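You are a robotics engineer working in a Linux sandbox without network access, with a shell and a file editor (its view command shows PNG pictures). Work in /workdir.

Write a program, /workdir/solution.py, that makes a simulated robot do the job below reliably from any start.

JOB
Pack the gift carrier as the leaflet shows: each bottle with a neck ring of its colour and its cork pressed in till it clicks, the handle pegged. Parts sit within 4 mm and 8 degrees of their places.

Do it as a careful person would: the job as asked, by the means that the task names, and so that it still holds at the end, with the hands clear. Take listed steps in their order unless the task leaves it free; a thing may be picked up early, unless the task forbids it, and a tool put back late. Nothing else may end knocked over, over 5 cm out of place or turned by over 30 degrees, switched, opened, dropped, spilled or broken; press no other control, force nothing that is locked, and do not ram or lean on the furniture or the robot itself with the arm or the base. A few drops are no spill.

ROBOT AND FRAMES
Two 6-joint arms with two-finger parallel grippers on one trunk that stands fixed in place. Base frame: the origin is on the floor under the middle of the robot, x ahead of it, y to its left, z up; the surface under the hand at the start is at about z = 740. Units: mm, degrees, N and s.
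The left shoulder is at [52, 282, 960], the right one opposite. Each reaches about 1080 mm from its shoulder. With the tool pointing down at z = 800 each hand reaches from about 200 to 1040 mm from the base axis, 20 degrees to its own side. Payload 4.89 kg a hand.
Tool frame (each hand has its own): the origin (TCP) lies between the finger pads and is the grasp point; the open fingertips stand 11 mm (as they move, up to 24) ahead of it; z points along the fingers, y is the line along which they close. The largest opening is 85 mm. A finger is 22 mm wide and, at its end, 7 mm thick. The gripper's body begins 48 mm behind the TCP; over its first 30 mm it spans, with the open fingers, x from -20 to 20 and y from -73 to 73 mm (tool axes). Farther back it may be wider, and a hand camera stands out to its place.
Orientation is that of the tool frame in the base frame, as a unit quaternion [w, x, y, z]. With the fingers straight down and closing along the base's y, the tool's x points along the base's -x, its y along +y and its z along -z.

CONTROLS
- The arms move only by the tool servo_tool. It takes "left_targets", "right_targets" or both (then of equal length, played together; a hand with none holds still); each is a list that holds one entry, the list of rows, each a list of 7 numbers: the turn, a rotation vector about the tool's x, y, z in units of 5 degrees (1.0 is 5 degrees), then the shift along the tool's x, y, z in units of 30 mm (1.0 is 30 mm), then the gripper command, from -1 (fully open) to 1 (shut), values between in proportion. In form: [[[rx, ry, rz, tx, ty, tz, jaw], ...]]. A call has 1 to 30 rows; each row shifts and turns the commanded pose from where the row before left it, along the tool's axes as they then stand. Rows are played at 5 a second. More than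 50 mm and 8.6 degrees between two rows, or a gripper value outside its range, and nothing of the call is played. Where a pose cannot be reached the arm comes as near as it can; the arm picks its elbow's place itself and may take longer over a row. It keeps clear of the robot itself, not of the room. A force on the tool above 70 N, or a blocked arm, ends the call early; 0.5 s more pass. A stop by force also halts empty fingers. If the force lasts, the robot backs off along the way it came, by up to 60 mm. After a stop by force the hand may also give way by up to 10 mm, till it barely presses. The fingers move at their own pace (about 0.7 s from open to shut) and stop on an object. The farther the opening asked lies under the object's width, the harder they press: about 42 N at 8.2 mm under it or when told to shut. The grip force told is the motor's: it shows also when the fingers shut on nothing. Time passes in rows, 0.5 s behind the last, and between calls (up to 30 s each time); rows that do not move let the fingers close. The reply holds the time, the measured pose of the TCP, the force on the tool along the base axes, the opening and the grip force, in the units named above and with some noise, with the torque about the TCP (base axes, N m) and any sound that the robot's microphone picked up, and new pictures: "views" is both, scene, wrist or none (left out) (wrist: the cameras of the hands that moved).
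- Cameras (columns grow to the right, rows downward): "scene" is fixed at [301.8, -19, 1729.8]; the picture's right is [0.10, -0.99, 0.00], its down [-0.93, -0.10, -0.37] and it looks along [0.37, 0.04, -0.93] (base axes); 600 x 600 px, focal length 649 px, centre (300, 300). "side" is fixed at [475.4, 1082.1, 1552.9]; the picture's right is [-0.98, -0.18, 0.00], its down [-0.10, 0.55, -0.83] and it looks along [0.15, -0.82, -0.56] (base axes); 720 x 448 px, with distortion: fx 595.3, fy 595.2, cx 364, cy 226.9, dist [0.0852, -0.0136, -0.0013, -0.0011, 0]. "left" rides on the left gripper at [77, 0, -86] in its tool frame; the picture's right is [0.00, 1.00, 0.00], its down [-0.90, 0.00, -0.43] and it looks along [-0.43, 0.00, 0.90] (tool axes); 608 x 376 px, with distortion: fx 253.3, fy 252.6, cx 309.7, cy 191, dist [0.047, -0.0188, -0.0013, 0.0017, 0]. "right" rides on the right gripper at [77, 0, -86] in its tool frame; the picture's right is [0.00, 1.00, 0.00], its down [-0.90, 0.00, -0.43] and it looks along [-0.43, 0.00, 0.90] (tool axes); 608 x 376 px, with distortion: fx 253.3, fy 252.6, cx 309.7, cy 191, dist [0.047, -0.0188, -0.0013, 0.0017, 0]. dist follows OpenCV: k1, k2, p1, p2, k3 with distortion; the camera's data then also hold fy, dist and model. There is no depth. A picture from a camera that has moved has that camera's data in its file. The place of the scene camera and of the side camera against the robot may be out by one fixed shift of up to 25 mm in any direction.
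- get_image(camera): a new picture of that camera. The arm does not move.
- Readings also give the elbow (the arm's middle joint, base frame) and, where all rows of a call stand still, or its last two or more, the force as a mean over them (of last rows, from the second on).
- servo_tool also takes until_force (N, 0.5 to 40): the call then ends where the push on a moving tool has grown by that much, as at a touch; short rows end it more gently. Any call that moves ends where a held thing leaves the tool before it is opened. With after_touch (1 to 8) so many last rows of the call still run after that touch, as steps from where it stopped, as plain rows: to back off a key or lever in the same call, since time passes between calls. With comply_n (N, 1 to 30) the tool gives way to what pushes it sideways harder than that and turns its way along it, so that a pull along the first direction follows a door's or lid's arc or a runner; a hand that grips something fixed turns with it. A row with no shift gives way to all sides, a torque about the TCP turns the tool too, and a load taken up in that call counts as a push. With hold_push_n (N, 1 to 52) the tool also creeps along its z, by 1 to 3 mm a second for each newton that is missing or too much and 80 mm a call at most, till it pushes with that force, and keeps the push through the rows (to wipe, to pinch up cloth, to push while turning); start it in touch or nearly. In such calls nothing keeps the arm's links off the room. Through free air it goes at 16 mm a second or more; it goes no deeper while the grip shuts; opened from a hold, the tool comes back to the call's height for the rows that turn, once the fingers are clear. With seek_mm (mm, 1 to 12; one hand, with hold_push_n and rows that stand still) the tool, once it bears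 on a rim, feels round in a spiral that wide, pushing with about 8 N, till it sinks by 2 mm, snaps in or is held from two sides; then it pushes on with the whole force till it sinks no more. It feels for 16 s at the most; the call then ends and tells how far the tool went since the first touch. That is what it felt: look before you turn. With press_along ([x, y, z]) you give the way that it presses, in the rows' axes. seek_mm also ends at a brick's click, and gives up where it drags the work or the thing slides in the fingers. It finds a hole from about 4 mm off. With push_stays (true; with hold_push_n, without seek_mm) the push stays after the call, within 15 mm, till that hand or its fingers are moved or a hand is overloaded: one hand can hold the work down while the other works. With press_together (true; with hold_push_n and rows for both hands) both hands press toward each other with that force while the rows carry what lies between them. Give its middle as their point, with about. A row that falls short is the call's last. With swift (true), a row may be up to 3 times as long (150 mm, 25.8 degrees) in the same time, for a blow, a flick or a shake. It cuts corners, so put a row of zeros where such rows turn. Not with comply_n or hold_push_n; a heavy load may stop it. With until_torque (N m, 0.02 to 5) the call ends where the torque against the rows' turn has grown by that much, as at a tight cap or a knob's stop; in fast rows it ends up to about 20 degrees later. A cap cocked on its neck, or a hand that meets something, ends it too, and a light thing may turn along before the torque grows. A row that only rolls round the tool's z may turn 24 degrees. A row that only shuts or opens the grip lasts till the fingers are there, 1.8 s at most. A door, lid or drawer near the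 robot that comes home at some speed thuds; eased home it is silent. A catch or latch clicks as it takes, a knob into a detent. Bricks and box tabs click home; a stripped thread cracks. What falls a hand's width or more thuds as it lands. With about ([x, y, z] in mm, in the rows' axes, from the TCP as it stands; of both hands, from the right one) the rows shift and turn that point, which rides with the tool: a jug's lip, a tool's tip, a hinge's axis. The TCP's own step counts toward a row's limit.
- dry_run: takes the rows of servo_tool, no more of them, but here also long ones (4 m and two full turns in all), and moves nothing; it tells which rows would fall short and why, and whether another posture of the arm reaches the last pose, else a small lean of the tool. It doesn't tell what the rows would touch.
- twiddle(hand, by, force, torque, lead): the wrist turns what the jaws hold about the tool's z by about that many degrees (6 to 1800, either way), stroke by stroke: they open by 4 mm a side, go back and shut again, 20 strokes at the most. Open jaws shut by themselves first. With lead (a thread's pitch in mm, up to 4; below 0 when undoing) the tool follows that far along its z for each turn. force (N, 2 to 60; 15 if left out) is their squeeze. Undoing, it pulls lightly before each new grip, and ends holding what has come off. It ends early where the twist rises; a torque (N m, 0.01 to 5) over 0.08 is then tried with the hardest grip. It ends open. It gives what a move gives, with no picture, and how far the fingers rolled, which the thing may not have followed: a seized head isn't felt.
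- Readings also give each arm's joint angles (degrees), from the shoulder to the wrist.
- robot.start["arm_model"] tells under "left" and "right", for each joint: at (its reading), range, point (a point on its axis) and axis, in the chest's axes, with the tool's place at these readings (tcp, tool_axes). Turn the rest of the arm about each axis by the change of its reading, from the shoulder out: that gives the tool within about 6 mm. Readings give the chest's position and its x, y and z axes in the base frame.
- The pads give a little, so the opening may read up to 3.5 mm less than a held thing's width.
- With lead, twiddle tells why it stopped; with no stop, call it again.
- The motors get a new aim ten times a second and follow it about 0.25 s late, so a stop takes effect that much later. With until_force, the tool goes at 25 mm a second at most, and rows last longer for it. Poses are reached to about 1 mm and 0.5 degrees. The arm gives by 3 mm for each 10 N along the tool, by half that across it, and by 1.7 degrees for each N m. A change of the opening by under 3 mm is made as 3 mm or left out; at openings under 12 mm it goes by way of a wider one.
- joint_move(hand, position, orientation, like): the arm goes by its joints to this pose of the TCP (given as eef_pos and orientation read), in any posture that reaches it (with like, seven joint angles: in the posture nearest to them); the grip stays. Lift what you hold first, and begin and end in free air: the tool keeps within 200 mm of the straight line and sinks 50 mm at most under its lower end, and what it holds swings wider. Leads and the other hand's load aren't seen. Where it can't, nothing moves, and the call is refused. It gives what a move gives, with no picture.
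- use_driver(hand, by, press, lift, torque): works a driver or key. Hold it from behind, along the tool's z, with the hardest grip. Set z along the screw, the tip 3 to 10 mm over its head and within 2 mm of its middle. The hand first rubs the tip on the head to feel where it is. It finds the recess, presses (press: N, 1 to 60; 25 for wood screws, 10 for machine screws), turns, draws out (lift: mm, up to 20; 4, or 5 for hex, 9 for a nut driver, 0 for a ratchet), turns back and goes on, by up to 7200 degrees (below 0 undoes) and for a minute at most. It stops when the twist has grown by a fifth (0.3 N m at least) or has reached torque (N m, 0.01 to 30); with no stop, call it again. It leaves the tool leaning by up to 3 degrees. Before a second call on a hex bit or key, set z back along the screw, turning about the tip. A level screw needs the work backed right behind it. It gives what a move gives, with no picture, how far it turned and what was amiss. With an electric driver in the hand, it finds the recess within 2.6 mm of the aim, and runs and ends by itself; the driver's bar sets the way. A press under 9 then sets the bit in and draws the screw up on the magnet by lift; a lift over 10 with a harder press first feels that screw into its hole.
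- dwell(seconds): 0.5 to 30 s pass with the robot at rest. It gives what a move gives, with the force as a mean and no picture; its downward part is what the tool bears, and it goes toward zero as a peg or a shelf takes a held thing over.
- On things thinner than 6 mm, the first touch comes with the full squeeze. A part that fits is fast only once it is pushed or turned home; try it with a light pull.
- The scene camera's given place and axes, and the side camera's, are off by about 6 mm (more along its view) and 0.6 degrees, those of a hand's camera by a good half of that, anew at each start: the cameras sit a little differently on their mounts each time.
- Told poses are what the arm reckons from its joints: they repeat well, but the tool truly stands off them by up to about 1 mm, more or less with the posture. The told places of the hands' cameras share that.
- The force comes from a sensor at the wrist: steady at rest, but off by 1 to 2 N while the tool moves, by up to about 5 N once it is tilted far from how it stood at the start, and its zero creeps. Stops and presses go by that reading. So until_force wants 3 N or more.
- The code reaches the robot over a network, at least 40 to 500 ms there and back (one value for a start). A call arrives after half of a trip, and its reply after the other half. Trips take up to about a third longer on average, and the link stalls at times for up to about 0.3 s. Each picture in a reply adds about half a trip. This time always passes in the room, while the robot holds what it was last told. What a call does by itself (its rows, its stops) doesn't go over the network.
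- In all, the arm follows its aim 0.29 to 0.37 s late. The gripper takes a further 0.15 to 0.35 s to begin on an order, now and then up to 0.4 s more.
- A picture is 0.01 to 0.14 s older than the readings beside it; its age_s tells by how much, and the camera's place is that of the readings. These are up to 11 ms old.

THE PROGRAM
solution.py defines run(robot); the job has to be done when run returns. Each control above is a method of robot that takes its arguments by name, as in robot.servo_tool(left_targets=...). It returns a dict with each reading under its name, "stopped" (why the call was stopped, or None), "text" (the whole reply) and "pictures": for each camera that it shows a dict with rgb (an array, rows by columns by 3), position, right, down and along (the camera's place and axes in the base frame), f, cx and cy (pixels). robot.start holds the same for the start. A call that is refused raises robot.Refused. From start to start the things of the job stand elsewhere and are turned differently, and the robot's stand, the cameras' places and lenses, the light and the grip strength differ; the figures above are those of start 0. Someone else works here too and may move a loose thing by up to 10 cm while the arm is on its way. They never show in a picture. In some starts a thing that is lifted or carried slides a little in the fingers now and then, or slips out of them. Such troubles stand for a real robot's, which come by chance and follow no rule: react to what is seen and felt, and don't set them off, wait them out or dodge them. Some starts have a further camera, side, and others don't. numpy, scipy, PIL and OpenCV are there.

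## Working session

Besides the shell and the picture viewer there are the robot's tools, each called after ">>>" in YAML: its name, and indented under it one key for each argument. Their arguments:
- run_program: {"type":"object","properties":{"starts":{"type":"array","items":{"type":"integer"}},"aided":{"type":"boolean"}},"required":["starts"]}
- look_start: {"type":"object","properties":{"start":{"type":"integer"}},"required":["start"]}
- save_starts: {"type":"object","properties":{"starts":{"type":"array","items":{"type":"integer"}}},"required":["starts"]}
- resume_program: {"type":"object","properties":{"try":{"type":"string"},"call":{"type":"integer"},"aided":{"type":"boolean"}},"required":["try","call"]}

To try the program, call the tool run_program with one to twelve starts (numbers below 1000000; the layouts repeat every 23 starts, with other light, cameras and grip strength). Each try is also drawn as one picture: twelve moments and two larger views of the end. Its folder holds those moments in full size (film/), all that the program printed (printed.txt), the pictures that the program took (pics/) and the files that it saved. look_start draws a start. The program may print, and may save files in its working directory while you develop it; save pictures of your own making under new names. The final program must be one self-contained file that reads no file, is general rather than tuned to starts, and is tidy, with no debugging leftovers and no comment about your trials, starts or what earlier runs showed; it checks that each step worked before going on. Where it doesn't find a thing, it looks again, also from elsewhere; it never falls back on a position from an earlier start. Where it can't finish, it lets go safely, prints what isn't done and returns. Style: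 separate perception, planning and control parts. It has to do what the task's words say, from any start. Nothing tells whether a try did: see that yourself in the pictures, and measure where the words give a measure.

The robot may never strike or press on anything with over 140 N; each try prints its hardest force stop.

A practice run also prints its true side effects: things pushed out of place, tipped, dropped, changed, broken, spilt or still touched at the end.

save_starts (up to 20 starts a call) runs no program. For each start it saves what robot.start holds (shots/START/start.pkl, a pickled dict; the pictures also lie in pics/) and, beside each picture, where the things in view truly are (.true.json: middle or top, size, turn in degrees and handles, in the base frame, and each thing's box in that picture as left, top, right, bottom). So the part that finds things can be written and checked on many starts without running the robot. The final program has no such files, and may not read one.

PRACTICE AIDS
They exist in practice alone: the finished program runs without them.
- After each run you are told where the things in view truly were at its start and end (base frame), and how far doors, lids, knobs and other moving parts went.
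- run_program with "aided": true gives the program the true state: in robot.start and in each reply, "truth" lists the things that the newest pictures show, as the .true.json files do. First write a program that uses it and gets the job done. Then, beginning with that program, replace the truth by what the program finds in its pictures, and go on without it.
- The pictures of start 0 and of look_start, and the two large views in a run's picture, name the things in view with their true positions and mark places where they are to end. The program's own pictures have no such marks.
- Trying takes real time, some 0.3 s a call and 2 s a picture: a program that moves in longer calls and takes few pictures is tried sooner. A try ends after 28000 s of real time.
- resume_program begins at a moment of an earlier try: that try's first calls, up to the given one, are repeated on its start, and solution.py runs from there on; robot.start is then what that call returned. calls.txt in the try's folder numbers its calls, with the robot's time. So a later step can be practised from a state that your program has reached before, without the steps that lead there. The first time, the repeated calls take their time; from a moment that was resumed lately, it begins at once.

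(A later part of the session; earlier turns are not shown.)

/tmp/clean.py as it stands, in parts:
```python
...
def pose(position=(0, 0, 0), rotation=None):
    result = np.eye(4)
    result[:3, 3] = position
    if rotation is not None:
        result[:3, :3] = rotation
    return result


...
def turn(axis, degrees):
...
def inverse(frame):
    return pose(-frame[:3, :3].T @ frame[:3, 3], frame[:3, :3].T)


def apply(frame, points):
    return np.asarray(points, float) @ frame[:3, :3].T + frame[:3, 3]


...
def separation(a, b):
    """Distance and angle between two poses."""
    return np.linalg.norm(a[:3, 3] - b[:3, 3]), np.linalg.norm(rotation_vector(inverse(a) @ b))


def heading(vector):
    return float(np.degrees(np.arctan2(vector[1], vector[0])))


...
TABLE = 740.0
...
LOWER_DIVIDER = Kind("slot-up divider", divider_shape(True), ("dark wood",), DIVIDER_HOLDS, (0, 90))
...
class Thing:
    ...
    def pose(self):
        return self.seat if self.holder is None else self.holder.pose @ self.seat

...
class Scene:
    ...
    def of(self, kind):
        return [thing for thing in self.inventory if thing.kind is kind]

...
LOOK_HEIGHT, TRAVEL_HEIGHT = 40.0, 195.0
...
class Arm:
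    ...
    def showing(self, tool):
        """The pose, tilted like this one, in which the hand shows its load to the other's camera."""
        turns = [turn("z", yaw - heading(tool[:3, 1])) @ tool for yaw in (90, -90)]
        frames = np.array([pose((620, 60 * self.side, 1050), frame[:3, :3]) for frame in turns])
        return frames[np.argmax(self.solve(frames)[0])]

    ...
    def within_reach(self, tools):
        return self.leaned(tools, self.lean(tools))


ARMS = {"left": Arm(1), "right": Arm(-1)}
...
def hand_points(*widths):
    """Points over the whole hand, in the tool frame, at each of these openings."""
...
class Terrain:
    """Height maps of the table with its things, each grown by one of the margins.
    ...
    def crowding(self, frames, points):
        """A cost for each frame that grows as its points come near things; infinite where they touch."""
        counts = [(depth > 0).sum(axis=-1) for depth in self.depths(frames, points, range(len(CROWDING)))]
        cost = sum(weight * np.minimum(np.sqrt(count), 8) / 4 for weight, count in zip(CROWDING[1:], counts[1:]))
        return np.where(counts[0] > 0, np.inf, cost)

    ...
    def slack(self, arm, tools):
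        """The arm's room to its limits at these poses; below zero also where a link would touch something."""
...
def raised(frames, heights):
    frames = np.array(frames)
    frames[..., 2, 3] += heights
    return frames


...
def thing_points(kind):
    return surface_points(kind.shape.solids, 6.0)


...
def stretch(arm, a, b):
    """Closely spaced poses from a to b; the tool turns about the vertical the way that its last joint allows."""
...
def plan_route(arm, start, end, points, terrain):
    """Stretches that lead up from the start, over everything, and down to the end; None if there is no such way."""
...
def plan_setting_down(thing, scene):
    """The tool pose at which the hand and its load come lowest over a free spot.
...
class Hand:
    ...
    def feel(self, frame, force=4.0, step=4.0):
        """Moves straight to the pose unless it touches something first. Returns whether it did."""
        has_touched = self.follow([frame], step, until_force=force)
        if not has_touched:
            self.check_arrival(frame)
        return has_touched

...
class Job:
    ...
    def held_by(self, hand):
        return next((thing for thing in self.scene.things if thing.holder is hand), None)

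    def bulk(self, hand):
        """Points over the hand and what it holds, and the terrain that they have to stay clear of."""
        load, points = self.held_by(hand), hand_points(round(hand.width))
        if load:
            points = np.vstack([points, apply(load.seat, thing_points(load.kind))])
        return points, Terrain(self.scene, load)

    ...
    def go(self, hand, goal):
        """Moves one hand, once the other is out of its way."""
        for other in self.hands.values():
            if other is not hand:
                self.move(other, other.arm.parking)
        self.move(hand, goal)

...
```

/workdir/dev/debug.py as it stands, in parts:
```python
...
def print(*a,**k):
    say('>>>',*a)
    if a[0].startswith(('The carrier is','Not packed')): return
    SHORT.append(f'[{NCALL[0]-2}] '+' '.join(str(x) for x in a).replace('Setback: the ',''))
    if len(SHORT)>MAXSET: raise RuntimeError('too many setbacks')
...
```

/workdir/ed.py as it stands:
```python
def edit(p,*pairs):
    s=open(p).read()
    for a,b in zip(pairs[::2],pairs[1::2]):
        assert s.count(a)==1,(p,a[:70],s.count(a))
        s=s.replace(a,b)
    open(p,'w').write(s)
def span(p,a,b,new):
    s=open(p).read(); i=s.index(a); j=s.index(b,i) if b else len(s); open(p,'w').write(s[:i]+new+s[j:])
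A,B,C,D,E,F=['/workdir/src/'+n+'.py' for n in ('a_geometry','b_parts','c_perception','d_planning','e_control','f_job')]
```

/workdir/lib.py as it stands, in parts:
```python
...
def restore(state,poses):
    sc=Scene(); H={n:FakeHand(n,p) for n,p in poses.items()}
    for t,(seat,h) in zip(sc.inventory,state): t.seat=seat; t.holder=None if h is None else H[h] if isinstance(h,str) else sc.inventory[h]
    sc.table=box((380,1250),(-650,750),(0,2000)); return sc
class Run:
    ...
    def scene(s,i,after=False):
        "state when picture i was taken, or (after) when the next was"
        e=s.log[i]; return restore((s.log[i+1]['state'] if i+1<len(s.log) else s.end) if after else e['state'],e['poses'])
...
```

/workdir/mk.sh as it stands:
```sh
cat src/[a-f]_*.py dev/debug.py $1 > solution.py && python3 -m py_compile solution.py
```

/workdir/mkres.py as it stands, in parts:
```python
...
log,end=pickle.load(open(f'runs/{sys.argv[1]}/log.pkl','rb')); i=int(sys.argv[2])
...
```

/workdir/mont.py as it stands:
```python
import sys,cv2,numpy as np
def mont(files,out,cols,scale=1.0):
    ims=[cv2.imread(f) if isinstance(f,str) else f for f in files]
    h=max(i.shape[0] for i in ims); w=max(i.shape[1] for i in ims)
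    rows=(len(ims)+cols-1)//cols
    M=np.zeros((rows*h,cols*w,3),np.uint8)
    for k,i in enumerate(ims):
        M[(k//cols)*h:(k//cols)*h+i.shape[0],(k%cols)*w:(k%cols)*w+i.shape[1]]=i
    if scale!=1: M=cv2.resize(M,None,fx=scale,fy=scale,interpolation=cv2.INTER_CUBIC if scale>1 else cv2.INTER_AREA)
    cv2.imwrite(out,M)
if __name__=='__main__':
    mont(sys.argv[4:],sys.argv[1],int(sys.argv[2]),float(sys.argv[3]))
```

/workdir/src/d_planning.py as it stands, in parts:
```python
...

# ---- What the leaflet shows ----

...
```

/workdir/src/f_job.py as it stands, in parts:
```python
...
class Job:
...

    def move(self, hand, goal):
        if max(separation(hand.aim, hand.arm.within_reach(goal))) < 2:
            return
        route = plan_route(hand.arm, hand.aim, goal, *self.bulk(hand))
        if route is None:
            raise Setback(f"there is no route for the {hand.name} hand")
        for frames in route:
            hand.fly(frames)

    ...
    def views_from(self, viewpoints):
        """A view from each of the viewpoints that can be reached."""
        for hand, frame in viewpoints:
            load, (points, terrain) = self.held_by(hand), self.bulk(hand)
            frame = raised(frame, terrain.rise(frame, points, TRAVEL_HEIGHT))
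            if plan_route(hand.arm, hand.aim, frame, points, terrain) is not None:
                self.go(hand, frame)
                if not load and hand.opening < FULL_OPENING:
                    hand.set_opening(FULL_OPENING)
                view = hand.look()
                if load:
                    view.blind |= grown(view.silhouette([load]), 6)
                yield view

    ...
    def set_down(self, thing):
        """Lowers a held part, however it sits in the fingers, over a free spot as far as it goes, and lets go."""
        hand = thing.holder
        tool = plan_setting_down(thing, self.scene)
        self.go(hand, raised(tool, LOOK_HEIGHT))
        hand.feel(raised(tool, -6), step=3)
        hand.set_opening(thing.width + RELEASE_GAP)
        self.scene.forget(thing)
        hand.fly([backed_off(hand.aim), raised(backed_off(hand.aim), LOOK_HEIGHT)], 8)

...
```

>>> run_program:
  starts: [141,150,154,128]
  aided: true

```text
start 141: the program ran to its end; ended at 531 s after 192 calls; force stops 0; side effects: none; picture: runs/038_start141/film.png
truly, at the start (base frame, mm): bottle carrier middle [821.0, 262.0, 828.0], turned 79.0 degrees; slotted divider middle [643.0, 371.0, 772.0], turned -121.0 degrees; slotted divider middle [680.0, 348.0, 772.0], turned -121.0 degrees; small sloe gin bottle middle [552.0, 250.0, 800.0], turned 133.0 degrees; neck ring middle [741.0, -159.0, 746.0], turned 139.0 degrees; small sloe gin bottle middle [973.0, 344.0, 800.0], turned 168.0 degrees; neck ring middle [823.0, -130.0, 746.0], turned -112.0 degrees; small elderflower bottle middle [984.0, 254.0, 800.0], turned 61.0 degrees; neck ring middle [655.0, 69.0, 746.0], turned -115.0 degrees; small elderflower bottle middle [638.0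, 226.0, 800.0], turned 101.0 degrees; neck ring middle [548.0, -85.0, 746.0], turned 3.0 degrees; handle bar middle [897.0, 94.0, 746.0], turned 78.0 degrees; brass peg middle [675.0, 116.0, 754.0], turned -58.0 degrees; brass peg middle [791.0, 131.0, 754.0], turned 86.0 degrees; cork stopper middle [993.0, 126.0, 753.0], turned -70.0 degrees; cork stopper middle [648.0, 173.0, 753.0], turned 5.0 degrees
truly, at the end (base frame, mm): 
slot-up divider 121 [53] slot-up divider has slipped out of the fingers. | packed 2 home 2

start 150: the program ran to its end; ended at 655 s after 232 calls; force stops 0; side effects: none; picture: runs/038_start150/film.png
truly, at the start (base frame, mm): bottle carrier middle [774.0, 89.0, 828.0], turned -100.0 degrees; slotted divider middle [588.0, 235.0, 772.0], turned -75.0 degrees; slotted divider middle [630.0, 246.0, 772.0], turned -75.0 degrees; small sloe gin bottle middle [776.0, 268.0, 800.0], turned 88.0 degrees; neck ring middle [550.0, -54.0, 746.0], turned -77.0 degrees; small sloe gin bottle middle [795.0, 382.0, 800.0], turned 79.0 degrees; neck ring middle [622.0, -71.0, 746.0], turned -156.0 degrees; small elderflower bottle middle [612.0, 112.0, 800.0], turned 27.0 degrees; neck ring middle [583.0, 40.0, 746.0], turned 39.0 degrees; small elderflower bottle middle [889.0, 82.0, 800.0], turned 39.0 degrees; neck ring middle [471.0, -60.0, 746.0], turned 40.0 degrees; handle bar middle [967.0, -162.0, 746.0], turned -27.0 degrees; brass peg middle [877.0, 7.0, 754.0], turned 178.0 degrees; brass peg middle [642.0, -129.0, 754.0], turned 141.0 degrees; cork stopper middle [499.0, 109.0, 753.0], turned -87.0 degrees; cork stopper middle [693.0, 204.0, 753.0], turned 80.0 degrees
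truly, at the end (base frame, mm): bottle carrier middle [779.0, 91.0, 828.0], turned -104.0 degrees; slotted divider middle [780.0, 91.0, 774.0], turned -104.0 degrees; slotted divider middle [780.0, 91.0, 774.0], turned 166.0 degrees; small sloe gin bottle middle [776.0, 268.0, 800.0], turned 88.0 degrees; neck ring middle [550.0, -54.0, 746.0], turned -77.0 degrees; small sloe gin bottle middle [795.0, 382.0, 800.0], turned 79.0 degrees; neck ring middle [622.0, -71.0, 746.0], turned -156.0 degrees; small elderflower bottle middle [612.0, 112.0, 800.0], turned 27.0 degrees; neck ring middle [583.0, 40.0, 746.0], turned 39.0 degrees; small elderflower bottle middle [889.0, 82.0, 800.0], turned 39.0 degrees; neck ring middle [471.0, -60.0, 746.0], turned 40.0 degrees; handle bar middle [967.0, -162.0, 746.0], turned -27.0 degrees; brass peg middle [877.0, 7.0, 754.0], turned 178.0 degrees; brass peg middle [642.0, -129.0, 754.0], turned 141.0 degrees; cork stopper middle [499.0, 109.0, 753.0], turned -87.0 degrees; cork stopper middle [693.0, 204.0, 753.0], turned 80.0 degrees
slot-up divider 132 [53] slot-up divider has slipped out of the fingers. [204] slot-down divider does not go into its place. | packed 2 home 2

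start 154: the program ran to its end; ended at 551 s after 179 calls; force stops 0; side effects: none; picture: runs/038_start154/film.png
truly, at the start (base frame, mm): bottle carrier middle [844.0, 222.0, 828.0], turned -99.0 degrees; slotted divider middle [815.0, 385.0, 772.0], turned -83.0 degrees; slotted divider middle [858.0, 391.0, 772.0], turned -83.0 degrees; small sloe gin bottle middle [547.0, 262.0, 800.0], turned -139.0 degrees; neck ring middle [633.0, 96.0, 746.0], turned 89.0 degrees; small sloe gin bottle middle [956.0, 327.0, 800.0], turned -166.0 degrees; neck ring middle [680.0, 195.0, 746.0], turned 136.0 degrees; small elderflower bottle middle [978.0, 180.0, 800.0], turned -178.0 degrees; neck ring middle [692.0, -20.0, 746.0], turned -159.0 degrees; small elderflower bottle middle [622.0, 445.0, 800.0], turned 144.0 degrees; neck ring middle [745.0, 345.0, 746.0], turned 5.0 degrees; handle bar middle [964.0, -25.0, 746.0], turned 153.0 degrees; brass peg middle [911.0, 126.0, 754.0], turned 165.0 degrees; brass peg middle [726.0, 25.0, 754.0], turned -75.0 degrees; cork stopper middle [716.0, 123.0, 753.0], turned -180.0 degrees; cork stopper middle [954.0, 110.0, 753.0], turned 40.0 degrees
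truly, at the end (base frame, mm): bottle carrier middle [843.0, 222.0, 828.0], turned -100.0 degrees; slotted divider middle [843.0, 222.0, 774.0], turned -100.0 degrees; slotted divider middle [842.0, 222.0, 774.0], turned -10.0 degrees; small sloe gin bottle middle [547.0, 262.0, 800.0], turned -139.0 degrees; neck ring middle [633.0, 96.0, 746.0], turned 89.0 degrees; small sloe gin bottle middle [956.0, 327.0, 800.0], turned -166.0 degrees; neck ring middle [680.0, 195.0, 746.0], turned 136.0 degrees; small elderflower bottle middle [978.0, 180.0, 800.0], turned -178.0 degrees; neck ring middle [692.0, -20.0, 746.0], turned -159.0 degrees; small elderflower bottle middle [622.0, 445.0, 800.0], turned 144.0 degrees; neck ring middle [745.0, 345.0, 746.0], turned 5.0 degrees; handle bar middle [964.0, -25.0, 746.0], turned 153.0 degrees; brass peg middle [911.0, 126.0, 754.0], turned 165.0 degrees; brass peg middle [726.0, 25.0, 754.0], turned -75.0 degrees; cork stopper middle [716.0, 123.0, 753.0], turned -180.0 degrees; cork stopper middle [954.0, 110.0, 753.0], turned 40.0 degrees
slot-up divider 92 [53] slot-up divider has slipped out of the fingers. | packed 2 home 2

start 128: the program ran to its end; ended at 230 s after 75 calls; force stops 0; side effects: carrier divider1 is still touched; picture: runs/038_start128/film.png
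truly, at the start (base frame, mm): 
truly, at the end (base frame, mm): bottle carrier middle [940.0, 167.0, 828.0], turned 3.0 degrees; slotted divider middle [940.0, 172.0, 794.0], turned 177.0 degrees; slotted divider middle [688.0, 289.0, 772.0], turned -109.0 degrees; small sloe gin bottle middle [880.0, 312.0, 800.0], turned 167.0 degrees; neck ring middle [554.0, 49.0, 746.0], turned -16.0 degrees; small sloe gin bottle middle [647.0, 148.0, 800.0], turned -160.0 degrees; neck ring middle [811.0, 197.0, 746.0], turned 51.0 degrees; small elderflower bottle middle [777.0, 270.0, 800.0], turned -146.0 degrees; neck ring middle [582.0, -142.0, 746.0], turned -87.0 degrees; small elderflower bottle middle [839.0, 408.0, 800.0], turned -2.0 degrees; neck ring middle [652.0, -46.0, 746.0], turned 179.0 degrees; handle bar middle [854.0, -136.0, 746.0], turned -92.0 degrees; brass peg middle [571.0, 305.0, 754.0], turned 61.0 degrees; brass peg middle [852.0, 45.0, 754.0], turned 137.0 degrees; cork stopper middle [730.0, 138.0, 753.0], turned 109.0 degrees; cork stopper middle [727.0, -203.0, 753.0], turned 118.0 degrees
[66] slot-up divider is not where it was left. [75] Setback: there is no route for the left hand. [75] Setback: there is no route for the left hand. [75] Setback: there is no route for the left hand. [75] Setback: there is no route for the left hand. [75] Setback: there is no route for the left hand. [75] Setback: there is no route for the left hand. [75] Setback: there is no route for the left hand. [75] Setback: there is no route for the left hand. [75] Setback: there is no route for the left  | packed 0 home 0
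```

```bash
cd /workdir; grep -v "no route" runs/038_start128/log.txt | cut -c1-200 | head -60; tail -22 runs/038_start128/calls.txt | cut -c1-150; grep -E "^  *(reached|confirm)|Setback|DROP" runs/038_start141/log.txt | cut -c1-150
```

```text
  search 14 ['rack', 'red bottle', 'red bottle', 'yellow bottle', 'yellow bottle', 'handle bar', 'red ring', 'red ring', 'yellow ring', 'yellow ring', 'cork', 'cork', 'cork', 'cork', 'peg', 'peg']
  search 14 []
TAKE slot-up divider [646.8 304.  745.5] call 31 t82 left c9.6 +0/71>-0/-9 tip [-22.6   0.   44.5]
    v14 rack ok [-0.2  0.1 -0.  -0.  -0.  -0.5] e0.64 c0.98 
    v14 slot-up divider ok [-0.3  0.2 -0.  -0.  -0.  -0.5] e0.75 
    v15 rack ok [ 0.  -0.   0.1  0.   0.   0.2] e0.63 c0.98 
    v15 slot-up divider ok [-0.2 -0.4  0.   0.1  0.1  0. ] e0.65 
    feel 39 free [0.1 0.4 0.1] F [ 0.3  0.5 -0.2] M [-80  30  20]
    open 0 4.8 grip 33.8 F [0.4 0.3 0. ]
    v16 aside  e0.81 [-0.4 -1.  -0.3] e0.82 [-0.3 -1.  -0.5] ERR[0.1 0.2 0. ] tilt 0/0.1
  LEAVE [938.5 172.6 747.9] on carrier call 47
    v18 hand  [0.1 0.  0.  0.  0.  0.1] e0.79 alt 0.87 [-0.7  1.8  2.5] w 4.8 F [-0.1  0.1 -0.3] ERR[ 0.6 -0.2  1.7] tilt 3/5.4
    v18 carrier ok [-0.1 -0.1  0.1  0.   0.  -0. ] e0.81 c0.99 ERR[ 0.3  0.5 -0. ] tilt 0/0.1
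    feel 53 free [ 0.3 -0.2  0.1] F [-0.1  0.  -0.3] M [-10 -10  30]
    v19 hand  [ 0.1 -0.  -0.   0.   0.   0.1] e0.70 alt 0.70 [-1.4  0.1  3.8] w 4.8 F [ 0.   0.2 -0.2] ERR[0.6 0.3 1.3] tilt 3/0.2
    v19 carrier ok [-0.2  0.3  0.1  0.   0.  -0. ] e0.85 c0.99 ERR[0.1 0.8 0.1] tilt 0/0.1
    feel 56 free [0.2 0.7 0.8] F [-0.4 -0.3  0.7] M [  20 -100   10]
    v20 hand unseen
    v20 carrier ok [ 0.9 -0.3  0.1 -0.   0.   6.3] e0.74 c0.99 ERR[1.  0.5 0.2] tilt 0/0.1
    feel 60 HIT [1.  0.  4.3] F [-0.7  0.6  1. ] M [ -70 -150   20]
  reached [ 1.   0.2  1.3  0.1 -0.1  0. ] F [-0.7  0.6  1. ]
    v22 carrier ok [ 1.4 -3.9 -0.1  0.  -0.   5.9] e0.82 c0.99 ERR[0.4 0.7 0.1] tilt 0/0.1
    v22 slot-up divider ok [ 1.3 -3.5 -0.1  0.  -0.   5.9] e0.19 ERR[ 1.4 -2.9  0.1] tilt 0/0.1
    confirm slot-up divider False share 0.88 [0.19, 0.57]
>>> Setback: the slot-up divider is not where it was left.
TAKE slot-up divider [940.  173.3 748.1] call 66 t203 left c16.1 -0/-3>-0/3 tip [-19.8   0.   44.5]
    v23 slot-up divider ok [-0.3 -0.6 -0.  -0.  -0.  -0.2] e0.57 c0.00 ERR[-0.2  0.9  0.1] tilt 0/0.3
    v24 slot-up divider ok [0. 0. 0. 0. 0. 0.] unseen ERR[-0.2  0.9  0.1] tilt 0/0.3
    feel 73 free [ 0.   0.2 -0.2] F [-0.1  0.3 -0.1] M [-50 -20  30]
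    open 0 4.8 grip 34.1 F [-0.2  0.2 -0. ]
Traceback (most recent call last):
  File "solution.py", line 2413, in pack
    self.advance(parts)
    ~~~~~~~~~~~~^^^^^^^
  File "solution.py", line 2393, in advance
    return self.carry(thing)
           ~~~~~~~~~~^^^^^^^
  File "solution.py", line 2287, in carry
    if (leg is None or thing.kind in SLABS) and self.inspect(thing):
                                                ~~~~~~~~~~~~^^^^^^^
  File "solution.py", line 2178, in inspect
    self.go(hand, hand.arm.showing(hand.aim))
    ~~~~~~~^^^^^^^^^^^^^^^^^^^^^^^^^^^^^^^^^^
  File "solution.py", line 2056, in go
    self.move(hand, goal)
    ~~~~~~~~~^^^^^^^^^^^^
  File "solution.py", line 2047, in move

During handling of the above exception, another exception occurred:

Traceback (most recent call last):
  File "solution.py", line 2444, in run
    job.pack(kind)
    ~~~~~~~~^^^^^^
  File "solution.py", line 2416, in pack
    print(f"Setback: {setback}.")
    ~~~~~^^^^^^^^^^^^^^^^^^^^^^^^
  File "solution.py", line 2460, in print
    if len(SHORT)>MAXSET: raise RuntimeError('too many setbacks')
                          ^^^^^^^^^^^^^^^^^^^^^^^^^^^^^^^^^^^^^^^
54 172.2 s servo_tool
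55 173.8 s servo_tool
56 177.6 s servo_tool
57 178.8 s servo_tool
58 181.3 s servo_tool
59 188.3 s servo_tool
60 190.7 s servo_tool
61 192.3 s servo_tool
62 194.3 s servo_tool
63 195.5 s servo_tool
64 197.9 s servo_tool
65 201.5 s servo_tool
66 202.7 s servo_tool
67 214.8 s servo_tool
68 216.4 s servo_tool
69 217.6 s servo_tool
70 220.2 s servo_tool
71 221.4 s servo_tool
72 222.8 s servo_tool
73 225.6 s servo_tool
74 227.4 s servo_tool
75 229.4 s servo_tool
DROP slot-up divider height 120.76416011269646
>>> Setback: the slot-up divider has slipped out of the fingers.
  reached [-0.5 -0.1  1.6 -0.1  0.   0.1] F [0.2 0.2 0.6]
    confirm slot-up divider True share 0.75 [0.62]
  reached [-1.  -1.3 -0.5 -0.1 -0.1  0. ] F [ 0.3  0.4 -0.1]
    confirm slot-up divider True share 0.88 [0.48, 0.5]
  reached [ 0.3  0.3 -0.1  0.   0.   0.1] F [-0.6  0.3  0.6]
    confirm slot-down divider True share 0.68 [0.55, 0.58]
```

```bash
cd /workdir; export OMP_NUM_THREADS=1; python3 - <<'EOF'
from ed import *
edit(D,'''# ---- What the leaflet shows ----''','''def plan_escape(arm, start, end, points, terrain, pivot):
    """A route that first rises and twists about the pivot, which frees a divider from between the gables."""
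    for height, twist in itertools.product((32, 55, 10), (20, -20, 35, -35)):
        above = raised(start, height)
        way = np.array([pose(pivot) @ turn("z", yaw) @ pose(-pivot) @ above for yaw in np.linspace(0, twist, 8)])
        if terrain.slack(arm, way).min() > 0 and terrain.crowding(way[-1], points) < np.inf:
            route = plan_route(arm, way[-1], end, points, terrain)
            if route is not None:
                return [stretch(arm, start, above), way] + route
    return None


# ---- What the leaflet shows ----''')
edit(F,'''    def move(self, hand, goal):
        if max(separation(hand.aim, hand.arm.within_reach(goal))) < 2:
            return
        route = plan_route(hand.arm, hand.aim, goal, *self.bulk(hand))
''','''    def route(self, hand, goal):
        load, problem = self.held_by(hand), (hand.arm, hand.aim, goal, *self.bulk(hand))
        route = plan_route(*problem)
        return plan_escape(*problem, load.middle) if route is None and load else route

    def move(self, hand, goal):
        if max(separation(hand.aim, hand.arm.within_reach(goal))) < 2:
            return
        route = self.route(hand, goal)
''','''            if plan_route(hand.arm, hand.aim, frame, points, terrain) is not None:
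''','''            if self.route(hand, frame) is not None:
''','''        """Lowers a held part, however it sits in the fingers, over a free spot as far as it goes, and lets go."""
        hand = thing.holder
        tool = plan_setting_down(thing, self.scene)
        self.go(hand, raised(tool, LOOK_HEIGHT))
        hand.feel(raised(tool, -6), step=3)
''','''        """Lowers a held part as far as it goes, over a free spot if there is a way to one, and lets go."""
        hand = thing.holder
        tool = plan_setting_down(thing, self.scene)
        if self.route(hand, raised(tool, LOOK_HEIGHT)) is None:
            tool = raised(hand.aim, TABLE - apply(hand.aim, self.bulk(hand)[0])[:, 2].min())
        else:
            self.go(hand, raised(tool, LOOK_HEIGHT))
        hand.feel(raised(tool, -6), step=3)
''')
EOF
cat mkres.py; cat > t64.py <<'EOF'
from lib import *
r=Run('038_start128'); e=r.log[-1]; sc0=r.scene(len(r.log)-1); t0=sc0.of(LOWER_DIVIDER)[0]
seat=r.end[-2][0]; tool=raised(t0.pose@inverse(seat),20)
sc=restore(r.end,{'left':tool,'right':ARMS['right'].parking}); t=sc.of(LOWER_DIVIDER)[0]; arm=ARMS['left']
pts=np.vstack([hand_points(5),apply(t.seat,thing_points(t.kind))]); ter=Terrain(sc,t); goal=arm.showing(tool)
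a=time.time(); print(t.middle,plan_route(arm,tool,goal,pts,ter),time.time()-a)
R=plan_escape(arm,tool,goal,pts,ter,t.middle); print(R and [(f[-1][:3,3].round(),round(heading(f[-1][:3,1]))) for f in R],time.time()-a)
EOF
python3 t64.py
```

```text
"mkres.py run pic kinds : hook that restores the state at a picture and packs these kinds"
import pickle,base64,sys
log,end=pickle.load(open(f'runs/{sys.argv[1]}/log.pkl','rb')); i=int(sys.argv[2])
pics={}
for e in log: pics[e['hand']]=({k:(v if k!='rgb' else None) for k,v in e['pic'].items()},e['mount'])
blob=base64.b64encode(pickle.dumps((log[i]['state'],pics))).decode()
open('dev/res.py','w').write(f'''
import base64
def _run(robot):
    job=Job(robot); sc=job.scene; state,pics=pickle.loads(base64.b64decode("{blob}"))
    for t,(seat,h) in zip(sc.inventory,state):
        t.seat=seat; t.holder=None if h is None else job.hands[h] if isinstance(h,str) else sc.inventory[h]
    for t in sc.inventory: t.is_secured=t.is_packed
    for n,(p,m) in pics.items():
        p['rgb']=np.zeros((376,608,3)); job.hands[n].camera=Camera(p); job.hands[n].camera.mount=m
    sc.table=box((380,1250),(-650,750),(0,2000))
    try:
        for kind in ({sys.argv[3]},): job.pack(kind)
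    finally: job.withdraw()
''')
[939.76 172.9  794.07] None 6.415660619735718
[(array([920., 174., 869.]), 87), (array([923., 163., 869.]), 122), (array([ 923.,  163., 1020.]), 122), (array([ 620.,   60., 1050.]), 90)] 6.453813314437866
```

```bash
cd /workdir; python3 mkres.py 038_start128 23 LOWER_DIVIDER,UPPER_DIVIDER && sh mk.sh dev/res.py
```

```text
(no output)
```

>>> resume_program:
  try: "038_start128"
  call: 66
  aided: true

```text
start 128: the program ran to its end; ended at 424 s after 71 calls; force stops 0; side effects: none; picture: runs/039_start128/film.png
truly, at the start (base frame, mm): 
truly, at the end (base frame, mm): bottle carrier middle [940.0, 167.0, 828.0], turned 3.0 degrees; slotted divider middle [940.0, 167.0, 774.0], turned -177.0 degrees; slotted divider middle [940.0, 167.0, 774.0], turned -87.0 degrees; small sloe gin bottle middle [880.0, 312.0, 800.0], turned 167.0 degrees; neck ring middle [554.0, 49.0, 746.0], turned -16.0 degrees; small sloe gin bottle middle [647.0, 148.0, 800.0], turned -160.0 degrees; neck ring middle [811.0, 197.0, 746.0], turned 51.0 degrees; small elderflower bottle middle [777.0, 270.0, 800.0], turned -146.0 degrees; neck ring middle [582.0, -142.0, 746.0], turned -87.0 degrees; small elderflower bottle middle [839.0, 408.0, 800.0], turned -2.0 degrees; neck ring middle [652.0, -46.0, 746.0], turned 179.0 degrees; handle bar middle [854.0, -136.0, 746.0], turned -92.0 degrees; brass peg middle [571.0, 305.0, 754.0], turned 61.0 degrees; brass peg middle [852.0, 45.0, 754.0], turned 137.0 degrees; cork stopper middle [730.0, 138.0, 753.0], turned 109.0 degrees; cork stopper middle [727.0, -203.0, 753.0], turned 118.0 degrees
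 | packed 2 home 2
```

```bash
cd /workdir; rm -rf src_040; cp -r src src_040; cat src/[a-f]_*.py > solution.py; python3 -m py_compile solution.py && awk 'length>120' solution.py; wc -l solution.py; tail -14 solution.py
```

```text
2469 solution.py
        print(f"Not packed: {', '.join(undone)}." if undone else "The carrier is packed.")


def run(robot):
    job = Job(robot)
    try:
        job.survey()
        for kind in PACKING_ORDER:
            job.pack(kind)
    except Setback as setback:
        print(f"Giving up: {setback}.")
    finally:
        job.withdraw()
        job.report()
```

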